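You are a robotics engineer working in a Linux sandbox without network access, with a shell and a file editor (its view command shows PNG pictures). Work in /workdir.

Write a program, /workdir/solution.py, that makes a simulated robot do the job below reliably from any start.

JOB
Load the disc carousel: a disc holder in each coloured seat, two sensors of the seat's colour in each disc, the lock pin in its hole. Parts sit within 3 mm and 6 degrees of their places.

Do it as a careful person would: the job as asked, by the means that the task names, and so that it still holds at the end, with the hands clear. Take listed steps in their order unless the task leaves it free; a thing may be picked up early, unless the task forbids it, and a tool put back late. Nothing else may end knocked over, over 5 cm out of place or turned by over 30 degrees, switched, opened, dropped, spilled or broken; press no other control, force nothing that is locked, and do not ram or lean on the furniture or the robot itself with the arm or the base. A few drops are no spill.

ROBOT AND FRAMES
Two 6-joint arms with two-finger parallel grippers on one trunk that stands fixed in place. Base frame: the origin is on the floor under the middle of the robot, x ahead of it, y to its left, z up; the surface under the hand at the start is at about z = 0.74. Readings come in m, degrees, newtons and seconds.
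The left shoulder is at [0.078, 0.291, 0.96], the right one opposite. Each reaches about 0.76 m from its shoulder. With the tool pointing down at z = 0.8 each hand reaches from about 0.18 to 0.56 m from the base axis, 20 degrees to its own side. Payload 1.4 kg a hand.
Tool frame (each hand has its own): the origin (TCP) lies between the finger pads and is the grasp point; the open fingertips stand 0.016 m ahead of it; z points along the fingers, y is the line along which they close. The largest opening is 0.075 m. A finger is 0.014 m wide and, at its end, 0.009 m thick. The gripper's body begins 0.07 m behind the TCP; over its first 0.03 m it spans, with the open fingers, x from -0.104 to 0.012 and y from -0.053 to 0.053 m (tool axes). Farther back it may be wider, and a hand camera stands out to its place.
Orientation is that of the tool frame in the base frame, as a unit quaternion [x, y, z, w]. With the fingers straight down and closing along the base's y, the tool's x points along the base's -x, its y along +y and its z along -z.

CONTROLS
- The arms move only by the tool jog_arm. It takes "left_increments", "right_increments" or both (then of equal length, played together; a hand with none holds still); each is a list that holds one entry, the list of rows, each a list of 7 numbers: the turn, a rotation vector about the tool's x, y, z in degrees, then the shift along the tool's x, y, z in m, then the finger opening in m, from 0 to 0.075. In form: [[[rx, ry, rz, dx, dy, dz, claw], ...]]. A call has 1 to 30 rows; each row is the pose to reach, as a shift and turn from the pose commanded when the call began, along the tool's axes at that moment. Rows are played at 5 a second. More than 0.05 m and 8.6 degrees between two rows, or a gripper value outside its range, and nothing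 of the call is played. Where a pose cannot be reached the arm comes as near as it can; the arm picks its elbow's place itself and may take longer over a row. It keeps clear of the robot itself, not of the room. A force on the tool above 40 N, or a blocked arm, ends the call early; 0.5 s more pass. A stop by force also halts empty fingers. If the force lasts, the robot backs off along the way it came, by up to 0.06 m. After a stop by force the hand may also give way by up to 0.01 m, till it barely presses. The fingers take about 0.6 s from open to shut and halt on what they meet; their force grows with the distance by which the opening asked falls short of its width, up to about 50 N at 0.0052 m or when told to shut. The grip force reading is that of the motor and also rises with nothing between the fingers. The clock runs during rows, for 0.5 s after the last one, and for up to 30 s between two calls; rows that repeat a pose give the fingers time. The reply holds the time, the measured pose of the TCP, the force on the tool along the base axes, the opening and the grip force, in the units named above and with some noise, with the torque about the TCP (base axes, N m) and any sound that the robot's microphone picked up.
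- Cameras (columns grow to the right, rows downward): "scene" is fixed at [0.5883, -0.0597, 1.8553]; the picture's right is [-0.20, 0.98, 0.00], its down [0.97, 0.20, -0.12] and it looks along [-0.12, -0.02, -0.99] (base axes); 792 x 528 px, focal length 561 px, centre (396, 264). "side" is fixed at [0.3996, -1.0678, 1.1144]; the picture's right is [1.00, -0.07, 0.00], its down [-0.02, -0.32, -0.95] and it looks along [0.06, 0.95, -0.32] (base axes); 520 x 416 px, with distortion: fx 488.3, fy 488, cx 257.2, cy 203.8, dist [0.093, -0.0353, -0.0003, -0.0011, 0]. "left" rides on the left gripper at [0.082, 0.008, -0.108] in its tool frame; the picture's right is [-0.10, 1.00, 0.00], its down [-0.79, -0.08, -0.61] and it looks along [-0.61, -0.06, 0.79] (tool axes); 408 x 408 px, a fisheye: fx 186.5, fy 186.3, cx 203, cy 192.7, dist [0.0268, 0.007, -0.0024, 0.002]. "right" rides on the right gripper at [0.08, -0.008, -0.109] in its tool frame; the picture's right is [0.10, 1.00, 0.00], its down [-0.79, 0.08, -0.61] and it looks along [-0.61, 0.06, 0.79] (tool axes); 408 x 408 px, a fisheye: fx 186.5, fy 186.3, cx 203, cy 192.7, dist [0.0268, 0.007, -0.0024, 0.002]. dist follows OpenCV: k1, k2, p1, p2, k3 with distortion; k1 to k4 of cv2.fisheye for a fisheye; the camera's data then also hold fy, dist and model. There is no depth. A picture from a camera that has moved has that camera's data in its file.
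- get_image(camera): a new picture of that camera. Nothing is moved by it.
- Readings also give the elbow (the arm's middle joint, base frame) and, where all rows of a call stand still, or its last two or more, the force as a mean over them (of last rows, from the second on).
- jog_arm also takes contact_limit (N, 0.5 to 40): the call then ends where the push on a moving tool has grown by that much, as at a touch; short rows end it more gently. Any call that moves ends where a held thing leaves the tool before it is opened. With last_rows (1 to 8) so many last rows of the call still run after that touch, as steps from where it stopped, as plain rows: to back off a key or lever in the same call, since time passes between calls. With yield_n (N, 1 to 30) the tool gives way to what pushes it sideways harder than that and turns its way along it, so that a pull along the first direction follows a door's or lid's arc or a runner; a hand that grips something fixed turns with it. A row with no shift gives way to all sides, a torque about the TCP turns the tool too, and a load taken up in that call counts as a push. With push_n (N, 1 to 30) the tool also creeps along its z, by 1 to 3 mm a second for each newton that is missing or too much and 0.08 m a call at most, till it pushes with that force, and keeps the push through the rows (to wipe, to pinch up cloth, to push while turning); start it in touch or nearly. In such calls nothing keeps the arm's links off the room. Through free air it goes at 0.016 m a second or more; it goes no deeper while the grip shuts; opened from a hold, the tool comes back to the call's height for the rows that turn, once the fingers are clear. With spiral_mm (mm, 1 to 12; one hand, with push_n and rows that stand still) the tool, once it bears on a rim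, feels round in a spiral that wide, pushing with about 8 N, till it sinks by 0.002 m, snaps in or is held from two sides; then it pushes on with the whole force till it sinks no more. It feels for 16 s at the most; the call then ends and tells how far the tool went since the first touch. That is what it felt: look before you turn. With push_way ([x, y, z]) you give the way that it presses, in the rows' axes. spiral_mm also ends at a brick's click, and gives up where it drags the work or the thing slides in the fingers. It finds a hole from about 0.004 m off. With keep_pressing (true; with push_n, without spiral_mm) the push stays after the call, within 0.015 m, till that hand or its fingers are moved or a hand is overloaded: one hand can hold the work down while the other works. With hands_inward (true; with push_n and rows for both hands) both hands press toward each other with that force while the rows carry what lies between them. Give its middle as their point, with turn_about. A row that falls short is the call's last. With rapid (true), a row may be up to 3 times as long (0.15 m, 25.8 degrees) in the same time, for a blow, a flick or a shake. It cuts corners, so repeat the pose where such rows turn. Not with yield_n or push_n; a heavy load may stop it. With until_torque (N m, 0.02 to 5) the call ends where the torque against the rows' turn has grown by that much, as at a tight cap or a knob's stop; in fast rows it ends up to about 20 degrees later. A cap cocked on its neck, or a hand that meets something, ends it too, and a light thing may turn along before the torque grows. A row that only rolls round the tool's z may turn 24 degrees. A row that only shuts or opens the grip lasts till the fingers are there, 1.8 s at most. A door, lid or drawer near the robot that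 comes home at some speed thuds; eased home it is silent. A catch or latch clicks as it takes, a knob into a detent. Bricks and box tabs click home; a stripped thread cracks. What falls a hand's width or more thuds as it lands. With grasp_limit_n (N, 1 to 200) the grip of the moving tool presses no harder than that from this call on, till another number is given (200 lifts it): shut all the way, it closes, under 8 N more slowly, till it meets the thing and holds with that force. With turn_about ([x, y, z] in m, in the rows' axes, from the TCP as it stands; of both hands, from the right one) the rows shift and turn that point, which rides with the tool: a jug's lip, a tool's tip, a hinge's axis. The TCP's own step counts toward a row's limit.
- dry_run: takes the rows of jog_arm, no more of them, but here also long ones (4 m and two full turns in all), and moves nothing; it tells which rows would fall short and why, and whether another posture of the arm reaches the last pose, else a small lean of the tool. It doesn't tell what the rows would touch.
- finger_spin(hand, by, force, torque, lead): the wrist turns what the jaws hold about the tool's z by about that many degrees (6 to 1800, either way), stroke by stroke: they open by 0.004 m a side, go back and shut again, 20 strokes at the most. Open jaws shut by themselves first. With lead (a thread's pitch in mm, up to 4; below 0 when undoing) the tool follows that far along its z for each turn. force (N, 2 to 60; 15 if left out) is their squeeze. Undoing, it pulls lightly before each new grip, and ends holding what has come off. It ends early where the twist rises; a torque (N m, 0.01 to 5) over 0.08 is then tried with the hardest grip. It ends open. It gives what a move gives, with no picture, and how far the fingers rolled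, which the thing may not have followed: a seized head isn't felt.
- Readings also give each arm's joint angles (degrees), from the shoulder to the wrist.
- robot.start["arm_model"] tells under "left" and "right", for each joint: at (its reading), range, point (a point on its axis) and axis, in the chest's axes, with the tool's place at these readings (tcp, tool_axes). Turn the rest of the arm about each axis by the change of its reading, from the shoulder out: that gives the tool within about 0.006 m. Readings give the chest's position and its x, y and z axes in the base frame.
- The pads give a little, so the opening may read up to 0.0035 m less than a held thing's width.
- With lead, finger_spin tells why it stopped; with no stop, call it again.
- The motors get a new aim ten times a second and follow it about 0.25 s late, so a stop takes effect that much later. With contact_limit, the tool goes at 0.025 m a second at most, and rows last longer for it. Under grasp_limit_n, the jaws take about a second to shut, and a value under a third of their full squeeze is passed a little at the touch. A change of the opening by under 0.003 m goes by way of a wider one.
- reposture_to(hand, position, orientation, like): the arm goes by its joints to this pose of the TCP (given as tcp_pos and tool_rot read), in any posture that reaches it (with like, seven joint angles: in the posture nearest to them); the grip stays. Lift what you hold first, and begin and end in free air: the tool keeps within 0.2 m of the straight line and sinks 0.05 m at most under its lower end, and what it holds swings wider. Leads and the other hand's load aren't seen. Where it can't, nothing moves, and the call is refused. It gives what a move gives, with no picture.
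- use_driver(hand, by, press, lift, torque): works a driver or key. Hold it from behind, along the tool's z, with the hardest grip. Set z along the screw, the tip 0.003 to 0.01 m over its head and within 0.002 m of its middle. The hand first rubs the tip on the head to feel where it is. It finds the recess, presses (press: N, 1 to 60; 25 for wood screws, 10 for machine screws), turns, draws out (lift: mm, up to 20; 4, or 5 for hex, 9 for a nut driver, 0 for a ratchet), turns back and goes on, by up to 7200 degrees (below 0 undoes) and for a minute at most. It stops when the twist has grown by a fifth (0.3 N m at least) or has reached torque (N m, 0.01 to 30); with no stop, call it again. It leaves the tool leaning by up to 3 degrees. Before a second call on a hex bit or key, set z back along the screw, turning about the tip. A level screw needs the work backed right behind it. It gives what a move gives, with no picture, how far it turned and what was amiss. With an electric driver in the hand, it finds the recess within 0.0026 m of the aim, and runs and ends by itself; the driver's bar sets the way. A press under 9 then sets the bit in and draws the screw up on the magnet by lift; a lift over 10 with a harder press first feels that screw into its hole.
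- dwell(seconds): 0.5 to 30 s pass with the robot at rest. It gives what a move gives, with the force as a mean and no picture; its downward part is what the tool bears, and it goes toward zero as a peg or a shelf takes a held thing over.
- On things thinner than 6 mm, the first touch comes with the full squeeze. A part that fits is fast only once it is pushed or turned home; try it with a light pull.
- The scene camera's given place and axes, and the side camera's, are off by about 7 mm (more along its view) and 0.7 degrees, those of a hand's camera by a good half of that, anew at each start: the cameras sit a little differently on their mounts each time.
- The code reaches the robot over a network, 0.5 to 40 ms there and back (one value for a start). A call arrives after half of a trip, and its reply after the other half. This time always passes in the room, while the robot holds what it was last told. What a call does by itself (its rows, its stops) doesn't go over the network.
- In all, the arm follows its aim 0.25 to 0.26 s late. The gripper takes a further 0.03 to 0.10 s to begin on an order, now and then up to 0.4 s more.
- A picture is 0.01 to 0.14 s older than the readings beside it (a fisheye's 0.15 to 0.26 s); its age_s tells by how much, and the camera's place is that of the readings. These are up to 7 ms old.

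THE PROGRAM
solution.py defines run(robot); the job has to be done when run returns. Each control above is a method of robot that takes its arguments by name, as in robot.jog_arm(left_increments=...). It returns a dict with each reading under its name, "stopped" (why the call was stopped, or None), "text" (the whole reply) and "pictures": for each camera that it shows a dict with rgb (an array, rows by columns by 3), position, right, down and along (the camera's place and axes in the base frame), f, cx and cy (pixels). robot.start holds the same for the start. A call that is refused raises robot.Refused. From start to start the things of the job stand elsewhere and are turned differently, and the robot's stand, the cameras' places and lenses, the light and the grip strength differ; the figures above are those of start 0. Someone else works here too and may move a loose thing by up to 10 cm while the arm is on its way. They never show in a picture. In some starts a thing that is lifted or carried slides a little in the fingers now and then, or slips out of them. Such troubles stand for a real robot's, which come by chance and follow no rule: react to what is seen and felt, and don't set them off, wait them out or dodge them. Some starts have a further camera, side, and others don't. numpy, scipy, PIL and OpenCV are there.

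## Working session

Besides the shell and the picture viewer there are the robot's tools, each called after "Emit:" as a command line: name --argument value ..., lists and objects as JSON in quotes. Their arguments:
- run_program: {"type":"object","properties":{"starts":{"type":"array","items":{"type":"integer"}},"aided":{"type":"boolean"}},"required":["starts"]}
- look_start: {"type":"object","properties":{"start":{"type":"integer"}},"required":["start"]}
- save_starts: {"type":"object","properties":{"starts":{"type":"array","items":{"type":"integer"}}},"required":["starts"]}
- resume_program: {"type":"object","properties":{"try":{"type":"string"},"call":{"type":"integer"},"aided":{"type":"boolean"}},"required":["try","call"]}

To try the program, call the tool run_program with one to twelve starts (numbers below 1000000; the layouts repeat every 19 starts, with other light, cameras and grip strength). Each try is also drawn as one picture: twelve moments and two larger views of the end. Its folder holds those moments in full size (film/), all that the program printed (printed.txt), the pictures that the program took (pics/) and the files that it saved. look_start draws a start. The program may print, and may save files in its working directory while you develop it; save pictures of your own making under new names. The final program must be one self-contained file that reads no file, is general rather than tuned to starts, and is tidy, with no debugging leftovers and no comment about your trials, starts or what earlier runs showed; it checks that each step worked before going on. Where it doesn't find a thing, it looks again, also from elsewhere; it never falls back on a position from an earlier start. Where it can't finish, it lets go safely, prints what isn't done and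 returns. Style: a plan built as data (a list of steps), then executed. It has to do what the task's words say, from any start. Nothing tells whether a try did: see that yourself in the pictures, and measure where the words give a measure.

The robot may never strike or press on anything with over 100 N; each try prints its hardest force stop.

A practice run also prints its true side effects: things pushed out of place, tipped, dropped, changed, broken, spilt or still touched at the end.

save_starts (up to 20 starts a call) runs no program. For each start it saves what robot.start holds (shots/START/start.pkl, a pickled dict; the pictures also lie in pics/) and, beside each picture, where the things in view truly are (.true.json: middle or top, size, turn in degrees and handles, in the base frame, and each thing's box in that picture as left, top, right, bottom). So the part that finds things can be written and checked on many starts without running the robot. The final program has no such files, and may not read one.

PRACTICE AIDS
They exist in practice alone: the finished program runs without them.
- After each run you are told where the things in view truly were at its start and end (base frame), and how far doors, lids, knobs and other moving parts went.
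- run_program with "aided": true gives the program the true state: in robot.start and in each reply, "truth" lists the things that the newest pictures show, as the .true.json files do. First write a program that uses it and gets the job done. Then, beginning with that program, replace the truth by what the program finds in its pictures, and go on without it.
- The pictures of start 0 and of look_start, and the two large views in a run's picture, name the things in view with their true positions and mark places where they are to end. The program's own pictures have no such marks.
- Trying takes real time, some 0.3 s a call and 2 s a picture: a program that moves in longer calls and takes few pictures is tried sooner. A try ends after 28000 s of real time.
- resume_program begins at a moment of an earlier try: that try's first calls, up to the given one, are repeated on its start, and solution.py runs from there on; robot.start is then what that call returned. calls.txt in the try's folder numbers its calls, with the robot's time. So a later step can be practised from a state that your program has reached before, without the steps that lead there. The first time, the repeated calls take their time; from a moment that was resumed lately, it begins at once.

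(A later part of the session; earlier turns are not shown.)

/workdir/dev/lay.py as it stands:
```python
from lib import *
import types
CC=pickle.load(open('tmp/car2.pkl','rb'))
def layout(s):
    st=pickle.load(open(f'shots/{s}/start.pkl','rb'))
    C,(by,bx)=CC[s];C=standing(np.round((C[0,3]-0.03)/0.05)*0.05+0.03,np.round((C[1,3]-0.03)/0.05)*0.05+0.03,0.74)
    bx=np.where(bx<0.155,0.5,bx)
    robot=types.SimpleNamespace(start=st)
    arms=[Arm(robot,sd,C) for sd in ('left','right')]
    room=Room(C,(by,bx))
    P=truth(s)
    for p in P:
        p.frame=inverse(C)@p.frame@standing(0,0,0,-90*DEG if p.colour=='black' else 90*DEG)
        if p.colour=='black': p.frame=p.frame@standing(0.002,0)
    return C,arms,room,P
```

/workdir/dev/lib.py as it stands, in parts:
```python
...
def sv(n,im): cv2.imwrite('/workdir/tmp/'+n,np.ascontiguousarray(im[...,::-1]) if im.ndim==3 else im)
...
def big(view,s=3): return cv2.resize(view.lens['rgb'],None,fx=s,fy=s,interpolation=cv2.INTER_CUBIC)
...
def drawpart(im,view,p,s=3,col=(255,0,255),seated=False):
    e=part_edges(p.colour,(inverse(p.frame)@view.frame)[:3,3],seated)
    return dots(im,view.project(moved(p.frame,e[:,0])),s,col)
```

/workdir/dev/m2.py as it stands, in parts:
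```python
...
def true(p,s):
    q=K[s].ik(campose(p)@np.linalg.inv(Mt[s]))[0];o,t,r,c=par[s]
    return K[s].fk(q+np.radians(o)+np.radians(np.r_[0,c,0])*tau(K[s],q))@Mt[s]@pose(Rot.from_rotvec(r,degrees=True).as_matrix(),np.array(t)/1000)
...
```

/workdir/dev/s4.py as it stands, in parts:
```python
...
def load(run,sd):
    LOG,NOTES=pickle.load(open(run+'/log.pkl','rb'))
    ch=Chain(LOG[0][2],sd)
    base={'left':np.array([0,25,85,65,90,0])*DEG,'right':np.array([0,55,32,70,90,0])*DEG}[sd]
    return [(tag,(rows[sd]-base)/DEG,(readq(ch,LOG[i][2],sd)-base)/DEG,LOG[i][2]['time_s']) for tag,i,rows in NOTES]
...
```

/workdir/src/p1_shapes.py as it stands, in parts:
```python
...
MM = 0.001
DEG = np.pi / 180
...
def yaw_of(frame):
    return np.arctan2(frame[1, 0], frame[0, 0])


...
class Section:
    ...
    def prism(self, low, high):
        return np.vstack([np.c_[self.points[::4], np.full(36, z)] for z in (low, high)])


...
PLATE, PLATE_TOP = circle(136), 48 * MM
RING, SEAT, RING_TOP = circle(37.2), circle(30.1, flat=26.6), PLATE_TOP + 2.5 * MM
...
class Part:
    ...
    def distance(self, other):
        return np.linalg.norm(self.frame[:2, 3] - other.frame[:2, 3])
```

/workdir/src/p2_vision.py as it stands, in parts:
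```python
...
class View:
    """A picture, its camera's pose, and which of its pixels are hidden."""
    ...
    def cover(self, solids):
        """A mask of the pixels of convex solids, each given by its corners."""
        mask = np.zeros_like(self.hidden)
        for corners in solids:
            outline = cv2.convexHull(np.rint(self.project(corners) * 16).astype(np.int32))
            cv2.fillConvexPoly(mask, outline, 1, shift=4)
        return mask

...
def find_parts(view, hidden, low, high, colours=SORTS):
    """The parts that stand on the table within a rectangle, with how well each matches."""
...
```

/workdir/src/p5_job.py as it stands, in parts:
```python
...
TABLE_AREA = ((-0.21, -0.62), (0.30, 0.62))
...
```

View /workdir/start0/pics/000_scene.png

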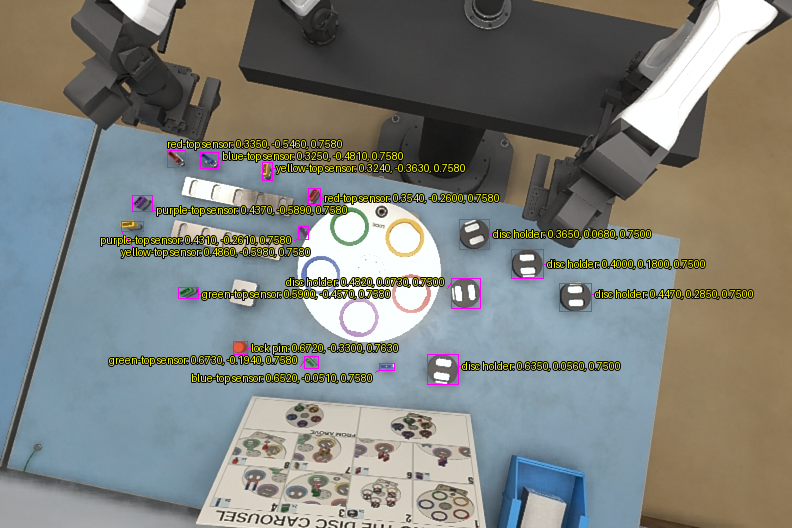

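```bash
cd /workdir; cat dev/e5.py; cat dev/s1.py; cat dev/t1.py; cat dev/t2.py; ls runs runs/006_start0 runs/006_start0/pics | head -80; python3 - <<'E'
import json
print(json.dumps(json.load(open('shots/0/pics/000_scene.true.json')),indent=0)[:1800].replace('\n',' '))
E
```

```text
@logged
def run(robot):
    job=Job(robot);job.survey()
    for k,i,sd,d in NOTES:
        if k=='look':
            e=steps_of(inverse(d['before'])@d['frame']);print(sd[0],d['located'],d['fit'][2],round(d['fit'][3],2),(e[:3]*1000).round(1),(e[3:]/DEG).round(2))
    for a in job.arms:
        t=a.model.terms(a.model.state);print((t[0,:3]*1000).round(1),(t[0,3:]/DEG).round(2),(t[1:5]/DEG).round(2).tolist(),'eye',(t[5,:3]*1000).round(1),(t[5,3:]/DEG).round(2),'fing',(steps_of(inverse(a.model.mount)@a.mount)*([1000]*3+[57.3]*3)).round(2))
    for a in job.arms:
        for (x,y,z),tn,tl in (((-0.08,0.03,0.09),0,10),((0.0,0.10,0.09),-60,20),((-0.06,0.2,0.10),-70,0)):
            g=a.station(np.array([x,y*a.outward,z+0.03]),tn*a.outward*DEG,tl*DEG)
            a.travel(g);a.look()
            out=[a.miss(g)]
            for _ in range(3): a.follow([a.reach(g)[0]],learnt=True);out.append(a.miss(g))
            a.look()
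            for d in ((0,0,-0.015),(0.001,0.001,0),(-0.002,-0.002,0),(0,0,0.015)):
                g=pose(position=d)@g;a.line(g,0.005);out.append(a.miss(g))
                for _ in range(2): a.follow([a.reach(g)[0]],learnt=True);out.append(a.miss(g))
                a.look()
            print(a.side[0],(np.linalg.norm(out,axis=1)*1000).round(1))
        a.park()
from lib import *
np.set_printoptions(precision=2,suppress=True,linewidth=220,formatter={'float':lambda x:f'{x:6.2f}'})
LOG,NOTES=pickle.load(open(sys.argv[1]+'/log.pkl','rb'))
n=0
for k,i,sd,d in NOTES:
    n+=1
    if i<int(sys.argv[2]) or i>int(sys.argv[3]): continue
    if k=='send':
        print(i,sd[0],len(d['cmds']),'dc',(d['cmds'][-1]-d['c0'])/DEG,'dq',(d['q']-d['q0'])/DEG,'lag',(d['cmds'][-1]-d['q'])/DEG)
    else:
        print(i,'look',d['q']/DEG)
from lib import *
out=[];ims=[]
for s in range(19):
    st=pickle.load(open(f'shots/{s}/start.pkl','rb'));t=time.time()
    view,C=locate_carousel(st['pictures']['scene']);t1=time.time()
    by,bx=find_backdrop(view)
    hid=view.cover([PLATE.prism(0,RING_TOP)])
    P=find_parts(view,hid,(-0.2,-0.62),(0.3,0.62));t2=time.time()
    T=truth(s)
    d=[(C@p.frame)[:2,3]-q.frame[:2,3] for p in P if p.match>0.5 for q in T if q.colour==p.colour and np.linalg.norm((C@p.frame)[:2,3]-q.frame[:2,3])<0.035]
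    C=standing(*(C[:2,3]-np.median(d,0)),0.74)
    for p in T: p.frame=inverse(C)@p.frame
    good=[];bad=[];seen=set();ye=[]
    for p in P:
        m=[q for q in T if q.colour==p.colour and q.distance(p)<0.015]
        if m:
            good.append(p.match);seen.add(m[0])
            if p.colour!='orange': ye.append((p.colour[:3],int(((yaw_of(p.frame)-yaw_of(m[0].frame))/DEG)%(360 if p.colour=='black' else 180))))
        else: bad.append((p.colour,float(round(p.match,2)),p.frame[:2,3].round(2).tolist()))
    print(s,C[:2,3].round(3),'t',round(t1-t,1),round(t2-t1,1),'card',bx.min().round(3),'good',np.sort(good)[[0,1,2,-1]].round(2),'miss',[(q.colour,q.frame[:2,3].round(2).tolist()) for q in T if q not in seen],'\n   bad',[b for b in bad if b[1]>0.3],'\n   ',[y[1] for y in ye])
    im=big(view,2)
    for p in P: drawpart(im,view,p,2)
    dots(im,view.project(np.c_[bx,by,0*bx]),2,(255,0,0))
    sv(f's{s}.png',im);ims.append(cv2.resize(im,(495,330),interpolation=cv2.INTER_AREA))
    out.append((C,(by,bx)))
pickle.dump(out,open('tmp/car2.pkl','wb'))
sv('a.png',np.vstack([np.hstack((ims+ims)[i:i+4]) for i in range(0,20,4)]))
from lib import *
import types
CC=pickle.load(open('tmp/car2.pkl','rb'))
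for s in map(int,sys.argv[1:]):
    st=pickle.load(open(f'shots/{s}/start.pkl','rb'));t=time.time()
    C,(by,bx)=CC[s];C=standing(np.round((C[0,3]-0.03)/0.05)*0.05+0.03,np.round((C[1,3]-0.03)/0.05)*0.05+0.03,0.74)
    bx=np.where(bx<0.155,0.5,bx)
    robot=types.SimpleNamespace(start=st)
    arms=[Arm(robot,sd,C) for sd in ('left','right')]
    room=Room(C,(by,bx))
    P=truth(s)
    for p in P:
        p.frame=inverse(C)@p.frame@standing(0,0,0,-90*DEG if p.colour=='black' else 90*DEG)
        if p.colour=='black': p.frame=p.frame@standing(0.002,0)
    steps=[('black',SEATS[c],c) for c in SEATS]+[(c,SEATS[c]@SLOTS[k],k) for c in ('green','blue','purple','red','yellow') for k in SLOTS]+[('orange',LOCK,'')]
    print('==',s,C[:2,3])
    for col,goal,nm in steps:
        R=[(room.route(arms,p,goal,P),p) for p in P if p.colour==col and not p.place]
        r,p=min(R,key=lambda x:cost_of(x[0]))
        if cost_of(r)>2.5 or len(r)>1: print('  ',col,nm,(C@p.frame)[:2,3].round(2),round(cost_of(r),1),[(l.arm.side[0],int(round(np.degrees(np.arcsin(-l.grasp.frame[2,0])))),int(l.grasp.width*1000),l.goal[:2,3].round(2).tolist(),float(round(l.cost,1))) for l in r])
        p.frame=goal;p.place=1
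    print('  t',round(time.time()-t,1),flush=True)
runs:
002_start0
003_start0
004_start0
005_start0
005_start12
005_start16
006_start0
006_start16
007_start0
007_start16
008_start0
009_start0
010_start0

runs/006_start0:
calls.txt
film
film.png
log.pkl
pics
printed.txt
solution.py

runs/006_start0/pics:
000_left.json
000_left.png
000_right.json
000_right.png
000_scene.json
000_scene.png
000_side.json
000_side.png
004_scene.json
004_scene.png
007_left.json
007_left.png
009_left.json
009_left.png
012_left.json
012_left.png
014_left.json
014_left.png
017_left.json
017_left.png
019_left.json
019_left.png
022_left.json
022_left.png
026_right.json
026_right.png
028_right.json
028_right.png
031_right.json
031_right.png
033_right.json
033_right.png
036_right.json
036_right.png
038_right.json
038_right.png
041_right.json
041_right.png
045_left.json
045_left.png
049_left.json
049_left.png
053_left.json
053_left.png
058_left.json
058_left.png
062_left.json
062_left.png
067_left.json
067_left.png
070_left.json
070_left.png
074_left.json
074_left.png
079_left.json
{ "time_s": 0.0, "things": [ { "name": "disc holder", "centre": [ 0.4, 0.18, 0.75 ], "size": [ 0.058, 0.054, 0.02 ], "yaw": 104.0, "tilt": 0, "foot_top_z": [ 0.74, 0.76 ], "box": [ 511, 249, 543, 278 ] }, { "name": "green-top sensor", "centre": [ 0.673, -0.194, 0.758 ], "size": [ 0.028, 0.011, 0.036 ], "yaw": -121.0, "tilt": 0, "foot_top_z": [ 0.74, 0.776 ], "box": [ 304, 356, 318, 368 ] }, { "name": "green-top sensor", "centre": [ 0.59, -0.457, 0.758 ], "size": [ 0.028, 0.011, 0.036 ], "yaw": 131.0, "tilt": 0, "foot_top_z": [ 0.74, 0.776 ], "box": [ 178, 287, 198, 298 ] }, { "name": "disc holder", "centre": [ 0.365, 0.068, 0.75 ], "size": [ 0.058, 0.054, 0.02 ], "yaw": -58.0, "tilt": 0, "foot_top_z": [ 0.74, 0.76 ], "box":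 [ 459, 219, 489, 249 ] }, { "name": "blue-top sensor", "centre": [ 0.652, -0.051, 0.758 ], "size": [ 0.028, 0.011, 0.036 ], "yaw": 102.0, "tilt": 0, "foot_top_z": [ 0.74, 0.776 ], "box": [ 379, 363, 394, 370 ] }, { "name": "blue-top sensor", "centre": [ 0.325, -0.481, 0.758 ], "size": [ 0.028, 0.011, 0.036 ], "yaw": 67.0, "tilt": 0, "foot_top_z": [ 0.74, 0.776 ], "box": [ 200, 152, 218, 168 ] }, { "name": "disc holder", "centre": [ 0.447, 0.285, 0.75 ], "size": [ 0.058, 0.054, 0.02 ], "yaw": -76.0, "tilt": 0, "foot_top_z": [ 0.74, 0.76 ], "box": [ 559, 283, 591, 311 ] }, { "name": "purple-top sensor", "centre": [ 0.431, -0.261, 0.758 ], "size": [ 0.028, 0.011, 0.036 ], "yaw": -131.0, "tilt": 0, "foot_top_z": [ 0.74, 0.776 ], "box": [ 298, 226, 308, 239 ] }, { "name": "purple-top sensor", "centre": [ 0.437, -0.589, 0.758 ], "size": [ 0.028, 0.011, 0.036 ], "yaw": -29.0, "tilt": 0, "foot_top_z": [ 0.74, 0.776 ], "box": [ 132, 195, 152, 211 ] }, { "name": "disc holder", "centre": [ 0.635, 0.056, 0.75 ], "size": [ 0.058, 0.054, 0.02 ], "yaw": 93.0, "tilt
```

```bash
cd /workdir; export OMP_NUM_THREADS=1 OPENBLAS_NUM_THREADS=1
cat > dev/u1.py <<'E'
from lay import *
run=sys.argv[1];s=int(run.split('start')[1])%19
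LOG,NOTES=pickle.load(open(run+'/log.pkl','rb'))
C,arms,room,T=layout(s)
ims=[]
for k,i,sd,d in [n for n in NOTES if n[0]=='look'][:14]:
    pic=LOG[i-1][2]['pictures'][sd];v=View(pic,d['frame']);v.hidden=np.unpackbits(d['hidden']).reshape(v.hidden.shape)
    t=time.time();hid=v.hidden|v.cover([PLATE.prism(40*MM,RING_TOP)])
    c=v.frame[:2,3]
    P=find_parts(v,hid,np.maximum(c-0.3,TABLE_AREA[0]),np.minimum(c+0.3,TABLE_AREA[1]))
    good=[];bad=[]
    for p in P:
        m=[q for q in T if q.colour==p.colour and q.distance(p)<0.02]
        if m: good.append(f"{p.colour[:3]} {p.match:.2f} g{p.grain*1000:.1f} d{m[0].distance(p)*1000:.0f}/{int((yaw_of(p.frame)-yaw_of(m[0].frame))/DEG+90)%180-90}")
        elif p.match>0.3: bad.append(f"{p.colour[:3]} {p.match:.2f} {p.frame[:2,3].round(2)}")
    print(sd[0],d['located'],round(time.time()-t,1),'; '.join(good),'| BAD',bad)
    im=big(v,1)
    for p in P:
        if p.match>0.3: drawpart(im,v,p,1)
    ims.append(im)
sv('a.png',np.vstack([np.hstack((ims+ims)[i:i+5]) for i in range(0,15,5)]))
E
python3 dev/u1.py runs/006_start16; python3 dev/u1.py runs/006_start0
```

```text
l True 0.5 bla 0.79 g2.1 d2/0; bla 0.77 g2.1 d1/-1; bla 0.74 g2.0 d2/0; bla 0.63 g1.7 d1/0; yel 0.43 g2.6 d10/68 | BAD []
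l True 0.4 bla 0.60 g2.4 d2/-66; bla 0.87 g2.5 d4/-1; bla 0.37 g2.2 d18/9; bla 0.59 g1.7 d2/0; gre 0.83 g2.5 d1/-10; gre 0.78 g1.6 d0/0; red 0.83 g1.9 d1/-5; yel 0.51 g1.9 d4/28 | BAD ['bla 0.34 [-0.1  -0.21]', 'bla 0.43 [-0.1  -0.29]', 'bla 0.40 [-0.18  0.18]', 'ora 0.33 [-0.05 -0.21]']
l True 0.4 gre 0.79 g1.9 d2/7; yel 0.83 g2.1 d3/3 | BAD []
l True 0.5 bla 0.87 g1.8 d2/1; bla 0.79 g1.7 d3/0; bla 0.60 g1.5 d0/0; bla 0.27 g1.6 d13/31 | BAD ['bla 0.36 [-0.19  0.11]', 'bla 0.34 [-0.19  0.16]', 'yel 0.36 [-0.17  0.2 ]']
l True 0.4 bla 0.93 g1.6 d2/-1; bla 0.88 g1.8 d2/-1; bla 0.70 g1.5 d1/-1; bla 0.50 g2.2 d18/-13; bla 0.31 g1.8 d9/-12 | BAD []
l False 0.6 bla 0.86 g2.1 d4/-1; bla 0.81 g2.4 d5/0; bla 0.80 g1.8 d3/0; bla 0.77 g1.8 d3/-1; bla 0.71 g1.7 d4/0 | BAD ['bla 0.36 [-0.19  0.16]', 'blu 0.34 [0.28 0.38]', 'yel 0.34 [-0.18  0.48]', 'yel 0.36 [-0.18  0.52]']
l True 0.6 bla 0.88 g2.2 d2/-1; bla 0.81 g1.9 d1/-1; bla 0.74 g2.1 d2/0; bla 0.68 g1.8 d1/0; bla 0.64 g1.7 d1/0 | BAD []
r True 0.6 bla 0.81 g2.1 d1/0; gre 0.75 g2.2 d0/-8; gre 0.58 g1.8 d0/0; blu 0.67 g1.9 d1/-2; pur 0.88 g2.5 d1/-3; red 0.81 g1.9 d0/0; yel 0.84 g2.1 d1/-6 | BAD ['bla 0.37 [-0.1 -0.3]', 'bla 0.41 [-0.   -0.37]', 'bla 0.33 [-0.01 -0.31]', 'bla 0.31 [-0.1  -0.25]']
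r True 0.5 bla 0.85 g2.2 d1/-1; bla 0.82 g2.0 d0/0; bla 0.85 g2.2 d1/-6; bla 0.65 g1.5 d0/0; gre 0.77 g1.8 d1/4; red 0.82 g2.2 d3/-2 | BAD ['bla 0.44 [-0.1  -0.21]', 'yel 0.36 [-0.16 -0.24]', 'ora 0.45 [-0.05 -0.21]']
r True 0.4 bla 0.52 g2.2 d1/-51; bla 0.85 g1.6 d2/0; blu 0.59 g1.5 d5/-2; yel 0.90 g1.7 d2/-6 | BAD ['bla 0.37 [-0.19  0.23]']
r True 0.7 gre 0.79 g1.6 d1/-2; blu 0.77 g2.0 d1/-5; blu 0.44 g1.5 d1/4; red 0.83 g1.5 d0/0; yel 0.88 g1.6 d1/0 | BAD ['yel 0.39 [-0.17  0.07]']
r True 0.7 gre 0.84 g2.0 d1/-3; gre 0.47 g1.4 d1/-1; blu 0.80 g1.7 d0/-3; blu 0.87 g1.7 d1/2; red 0.89 g1.6 d0/-2; yel 0.86 g1.6 d0/1; yel 0.37 g1.9 d7/65 | BAD ['bla 0.33 [-0.09 -0.21]', 'bla 0.39 [-0.19 -0.07]', 'ora 0.32 [-0.04 -0.23]']
r False 0.7 gre 0.67 g2.3 d1/14; gre 0.63 g2.0 d2/10; blu 0.87 g2.4 d3/-7; pur 0.86 g2.2 d0/1; pur 0.48 g2.0 d1/-11; red 0.82 g1.7 d2/1; yel 0.77 g1.9 d2/-1; yel 0.78 g2.4 d4/11; ora 0.97 g1.7 d1/36 | BAD ['bla 0.36 [ 0.11 -0.36]', 'red 0.42 [-0.05 -0.48]']
r True 0.7 gre 0.56 g1.9 d1/5; gre 0.64 g2.0 d1/1; blu 0.81 g2.1 d1/-5; red 0.91 g1.8 d1/0; red 0.75 g1.9 d1/0; yel 0.77 g2.3 d1/4; yel 0.81 g1.7 d1/3; ora 0.93 g2.0 d1/36 | BAD ['red 0.55 [-0.05 -0.49]']
l True 0.5 bla 0.90 g2.3 d2/-1; bla 0.75 g1.8 d1/0; bla 0.66 g1.7 d1/-2; red 0.86 g2.2 d2/-3 | BAD ['bla 0.34 [-0.21  0.14]', 'bla 0.31 [-0.12  0.05]', 'ora 0.47 [-0.13 -0.12]']
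l True 0.4 bla 0.85 g2.1 d2/0; bla 0.83 g1.8 d1/-1; gre 0.27 g2.6 d17/-22; pur 0.92 g1.7 d0/-5; red 0.92 g1.5 d1/-5; yel 0.90 g1.8 d1/-1 | BAD ['bla 0.41 [-0.08  0.28]', 'bla 0.33 [-0.21  0.02]', 'bla 0.31 [0.11 0.18]', 'ora 0.33 [-0.13 -0.14]']
l True 0.5 bla 0.86 g1.8 d2/-1; gre 0.76 g2.2 d4/-2; blu 0.90 g1.9 d3/3; red 0.92 g1.8 d3/1 | BAD ['bla 0.31 [ 0.2 -0.1]', 'yel 0.35 [-0.19 -0.02]', 'ora 0.47 [-0.12 -0.13]', 'ora 0.31 [ 0.17 -0.19]']
l True 0.5 bla 0.88 g1.6 d2/-1; bla 0.80 g1.6 d1/-1; bla 0.69 g1.4 d1/0; bla 0.28 g1.6 d15/-19; gre 0.85 g2.2 d2/2; blu 0.91 g1.7 d1/3 | BAD []
l True 0.5 bla 0.86 g2.0 d4/-1; bla 0.88 g1.7 d4/-1; bla 0.78 g1.6 d1/-1; bla 0.78 g1.6 d2/-1; blu 0.76 g1.9 d2/-3 | BAD ['yel 0.36 [-0.17  0.17]', 'yel 0.31 [-0.17  0.28]']
l False 0.4 bla 0.89 g2.4 d7/-1; bla 0.86 g2.2 d5/0; bla 0.74 g1.8 d6/-1; bla 0.71 g1.6 d5/0 | BAD ['bla 0.32 [-0.21  0.33]', 'yel 0.33 [-0.18  0.25]']
l True 0.3 bla 0.84 g1.8 d1/0; bla 0.78 g2.0 d2/-1; bla 0.74 g1.8 d2/-1; bla 0.46 g2.2 d9/3 | BAD ['bla 0.37 [0.14 0.49]', 'bla 0.44 [0.14 0.19]']
r True 0.5 bla 0.81 g2.4 d2/-1; bla 0.67 g2.5 d5/16; gre 0.67 g2.6 d1/4; blu 0.84 g2.2 d1/3; pur 0.80 g1.9 d2/0; red 0.90 g1.8 d1/1; yel 0.87 g1.9 d0/-1 | BAD []
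r True 0.5 bla 0.85 g1.9 d1/-2; bla 0.75 g1.8 d1/-1; bla 0.72 g1.6 d1/-1; pur 0.36 g2.0 d8/66; red 0.87 g1.9 d1/-3 | BAD ['bla 0.37 [-0.21  0.1 ]', 'bla 0.32 [0.13 0.17]', 'ora 0.40 [-0.13 -0.13]']
r True 0.4 bla 0.52 g1.9 d3/-26; bla 0.75 g2.2 d4/4; bla 0.82 g1.8 d2/-1; gre 0.84 g2.0 d2/-15; blu 0.86 g2.1 d3/9; ora 0.71 g2.1 d6/10 | BAD ['red 0.36 [ 0.19 -0.21]']
r True 0.5 gre 0.76 g1.9 d1/-7; blu 0.81 g2.2 d2/-10; pur 0.77 g1.5 d0/3; red 0.88 g1.6 d0/0; yel 0.68 g1.7 d1/2; ora 0.70 g1.8 d2/10 | BAD ['red 0.51 [ 0.19 -0.21]']
r True 0.6 gre 0.66 g1.4 d1/0; gre 0.53 g2.0 d2/2; pur 0.90 g1.8 d1/2; red 0.87 g2.0 d1/-7; yel 0.29 g1.9 d8/37; yel 0.25 g1.9 d9/0; ora 0.72 g1.6 d1/10 | BAD ['bla 0.35 [-0.05 -0.13]', 'bla 0.31 [-0.21 -0.07]', 'red 0.46 [ 0.19 -0.21]', 'yel 0.36 [-0.17 -0.06]']
r False 0.5 gre 0.74 g2.0 d3/-3; blu 0.73 g1.7 d3/0; pur 0.93 g1.6 d2/0; pur 0.28 g2.3 d14/55; red 0.81 g1.7 d3/-4; yel 0.81 g2.0 d4/-3; yel 0.88 g1.7 d2/2 | BAD ['ora 0.32 [-0.14 -0.43]']
r True 0.6 blu 0.62 g1.7 d1/1; pur 0.75 g2.1 d1/-4; pur 0.45 g1.9 d6/-12; red 0.84 g2.0 d0/-2; red 0.88 g1.8 d1/0; yel 0.89 g2.1 d1/-1; yel 0.82 g1.8 d1/-1 | BAD ['bla 0.32 [-0.21 -0.23]', 'bla 0.36 [-0.11 -0.07]', 'bla 0.34 [-0.21 -0.17]', 'yel 0.45 [-0.2  -0.15]', 'ora 0.30 [-0.13 -0.14]', 'ora 0.33 [-0.15 -0.42]']
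```

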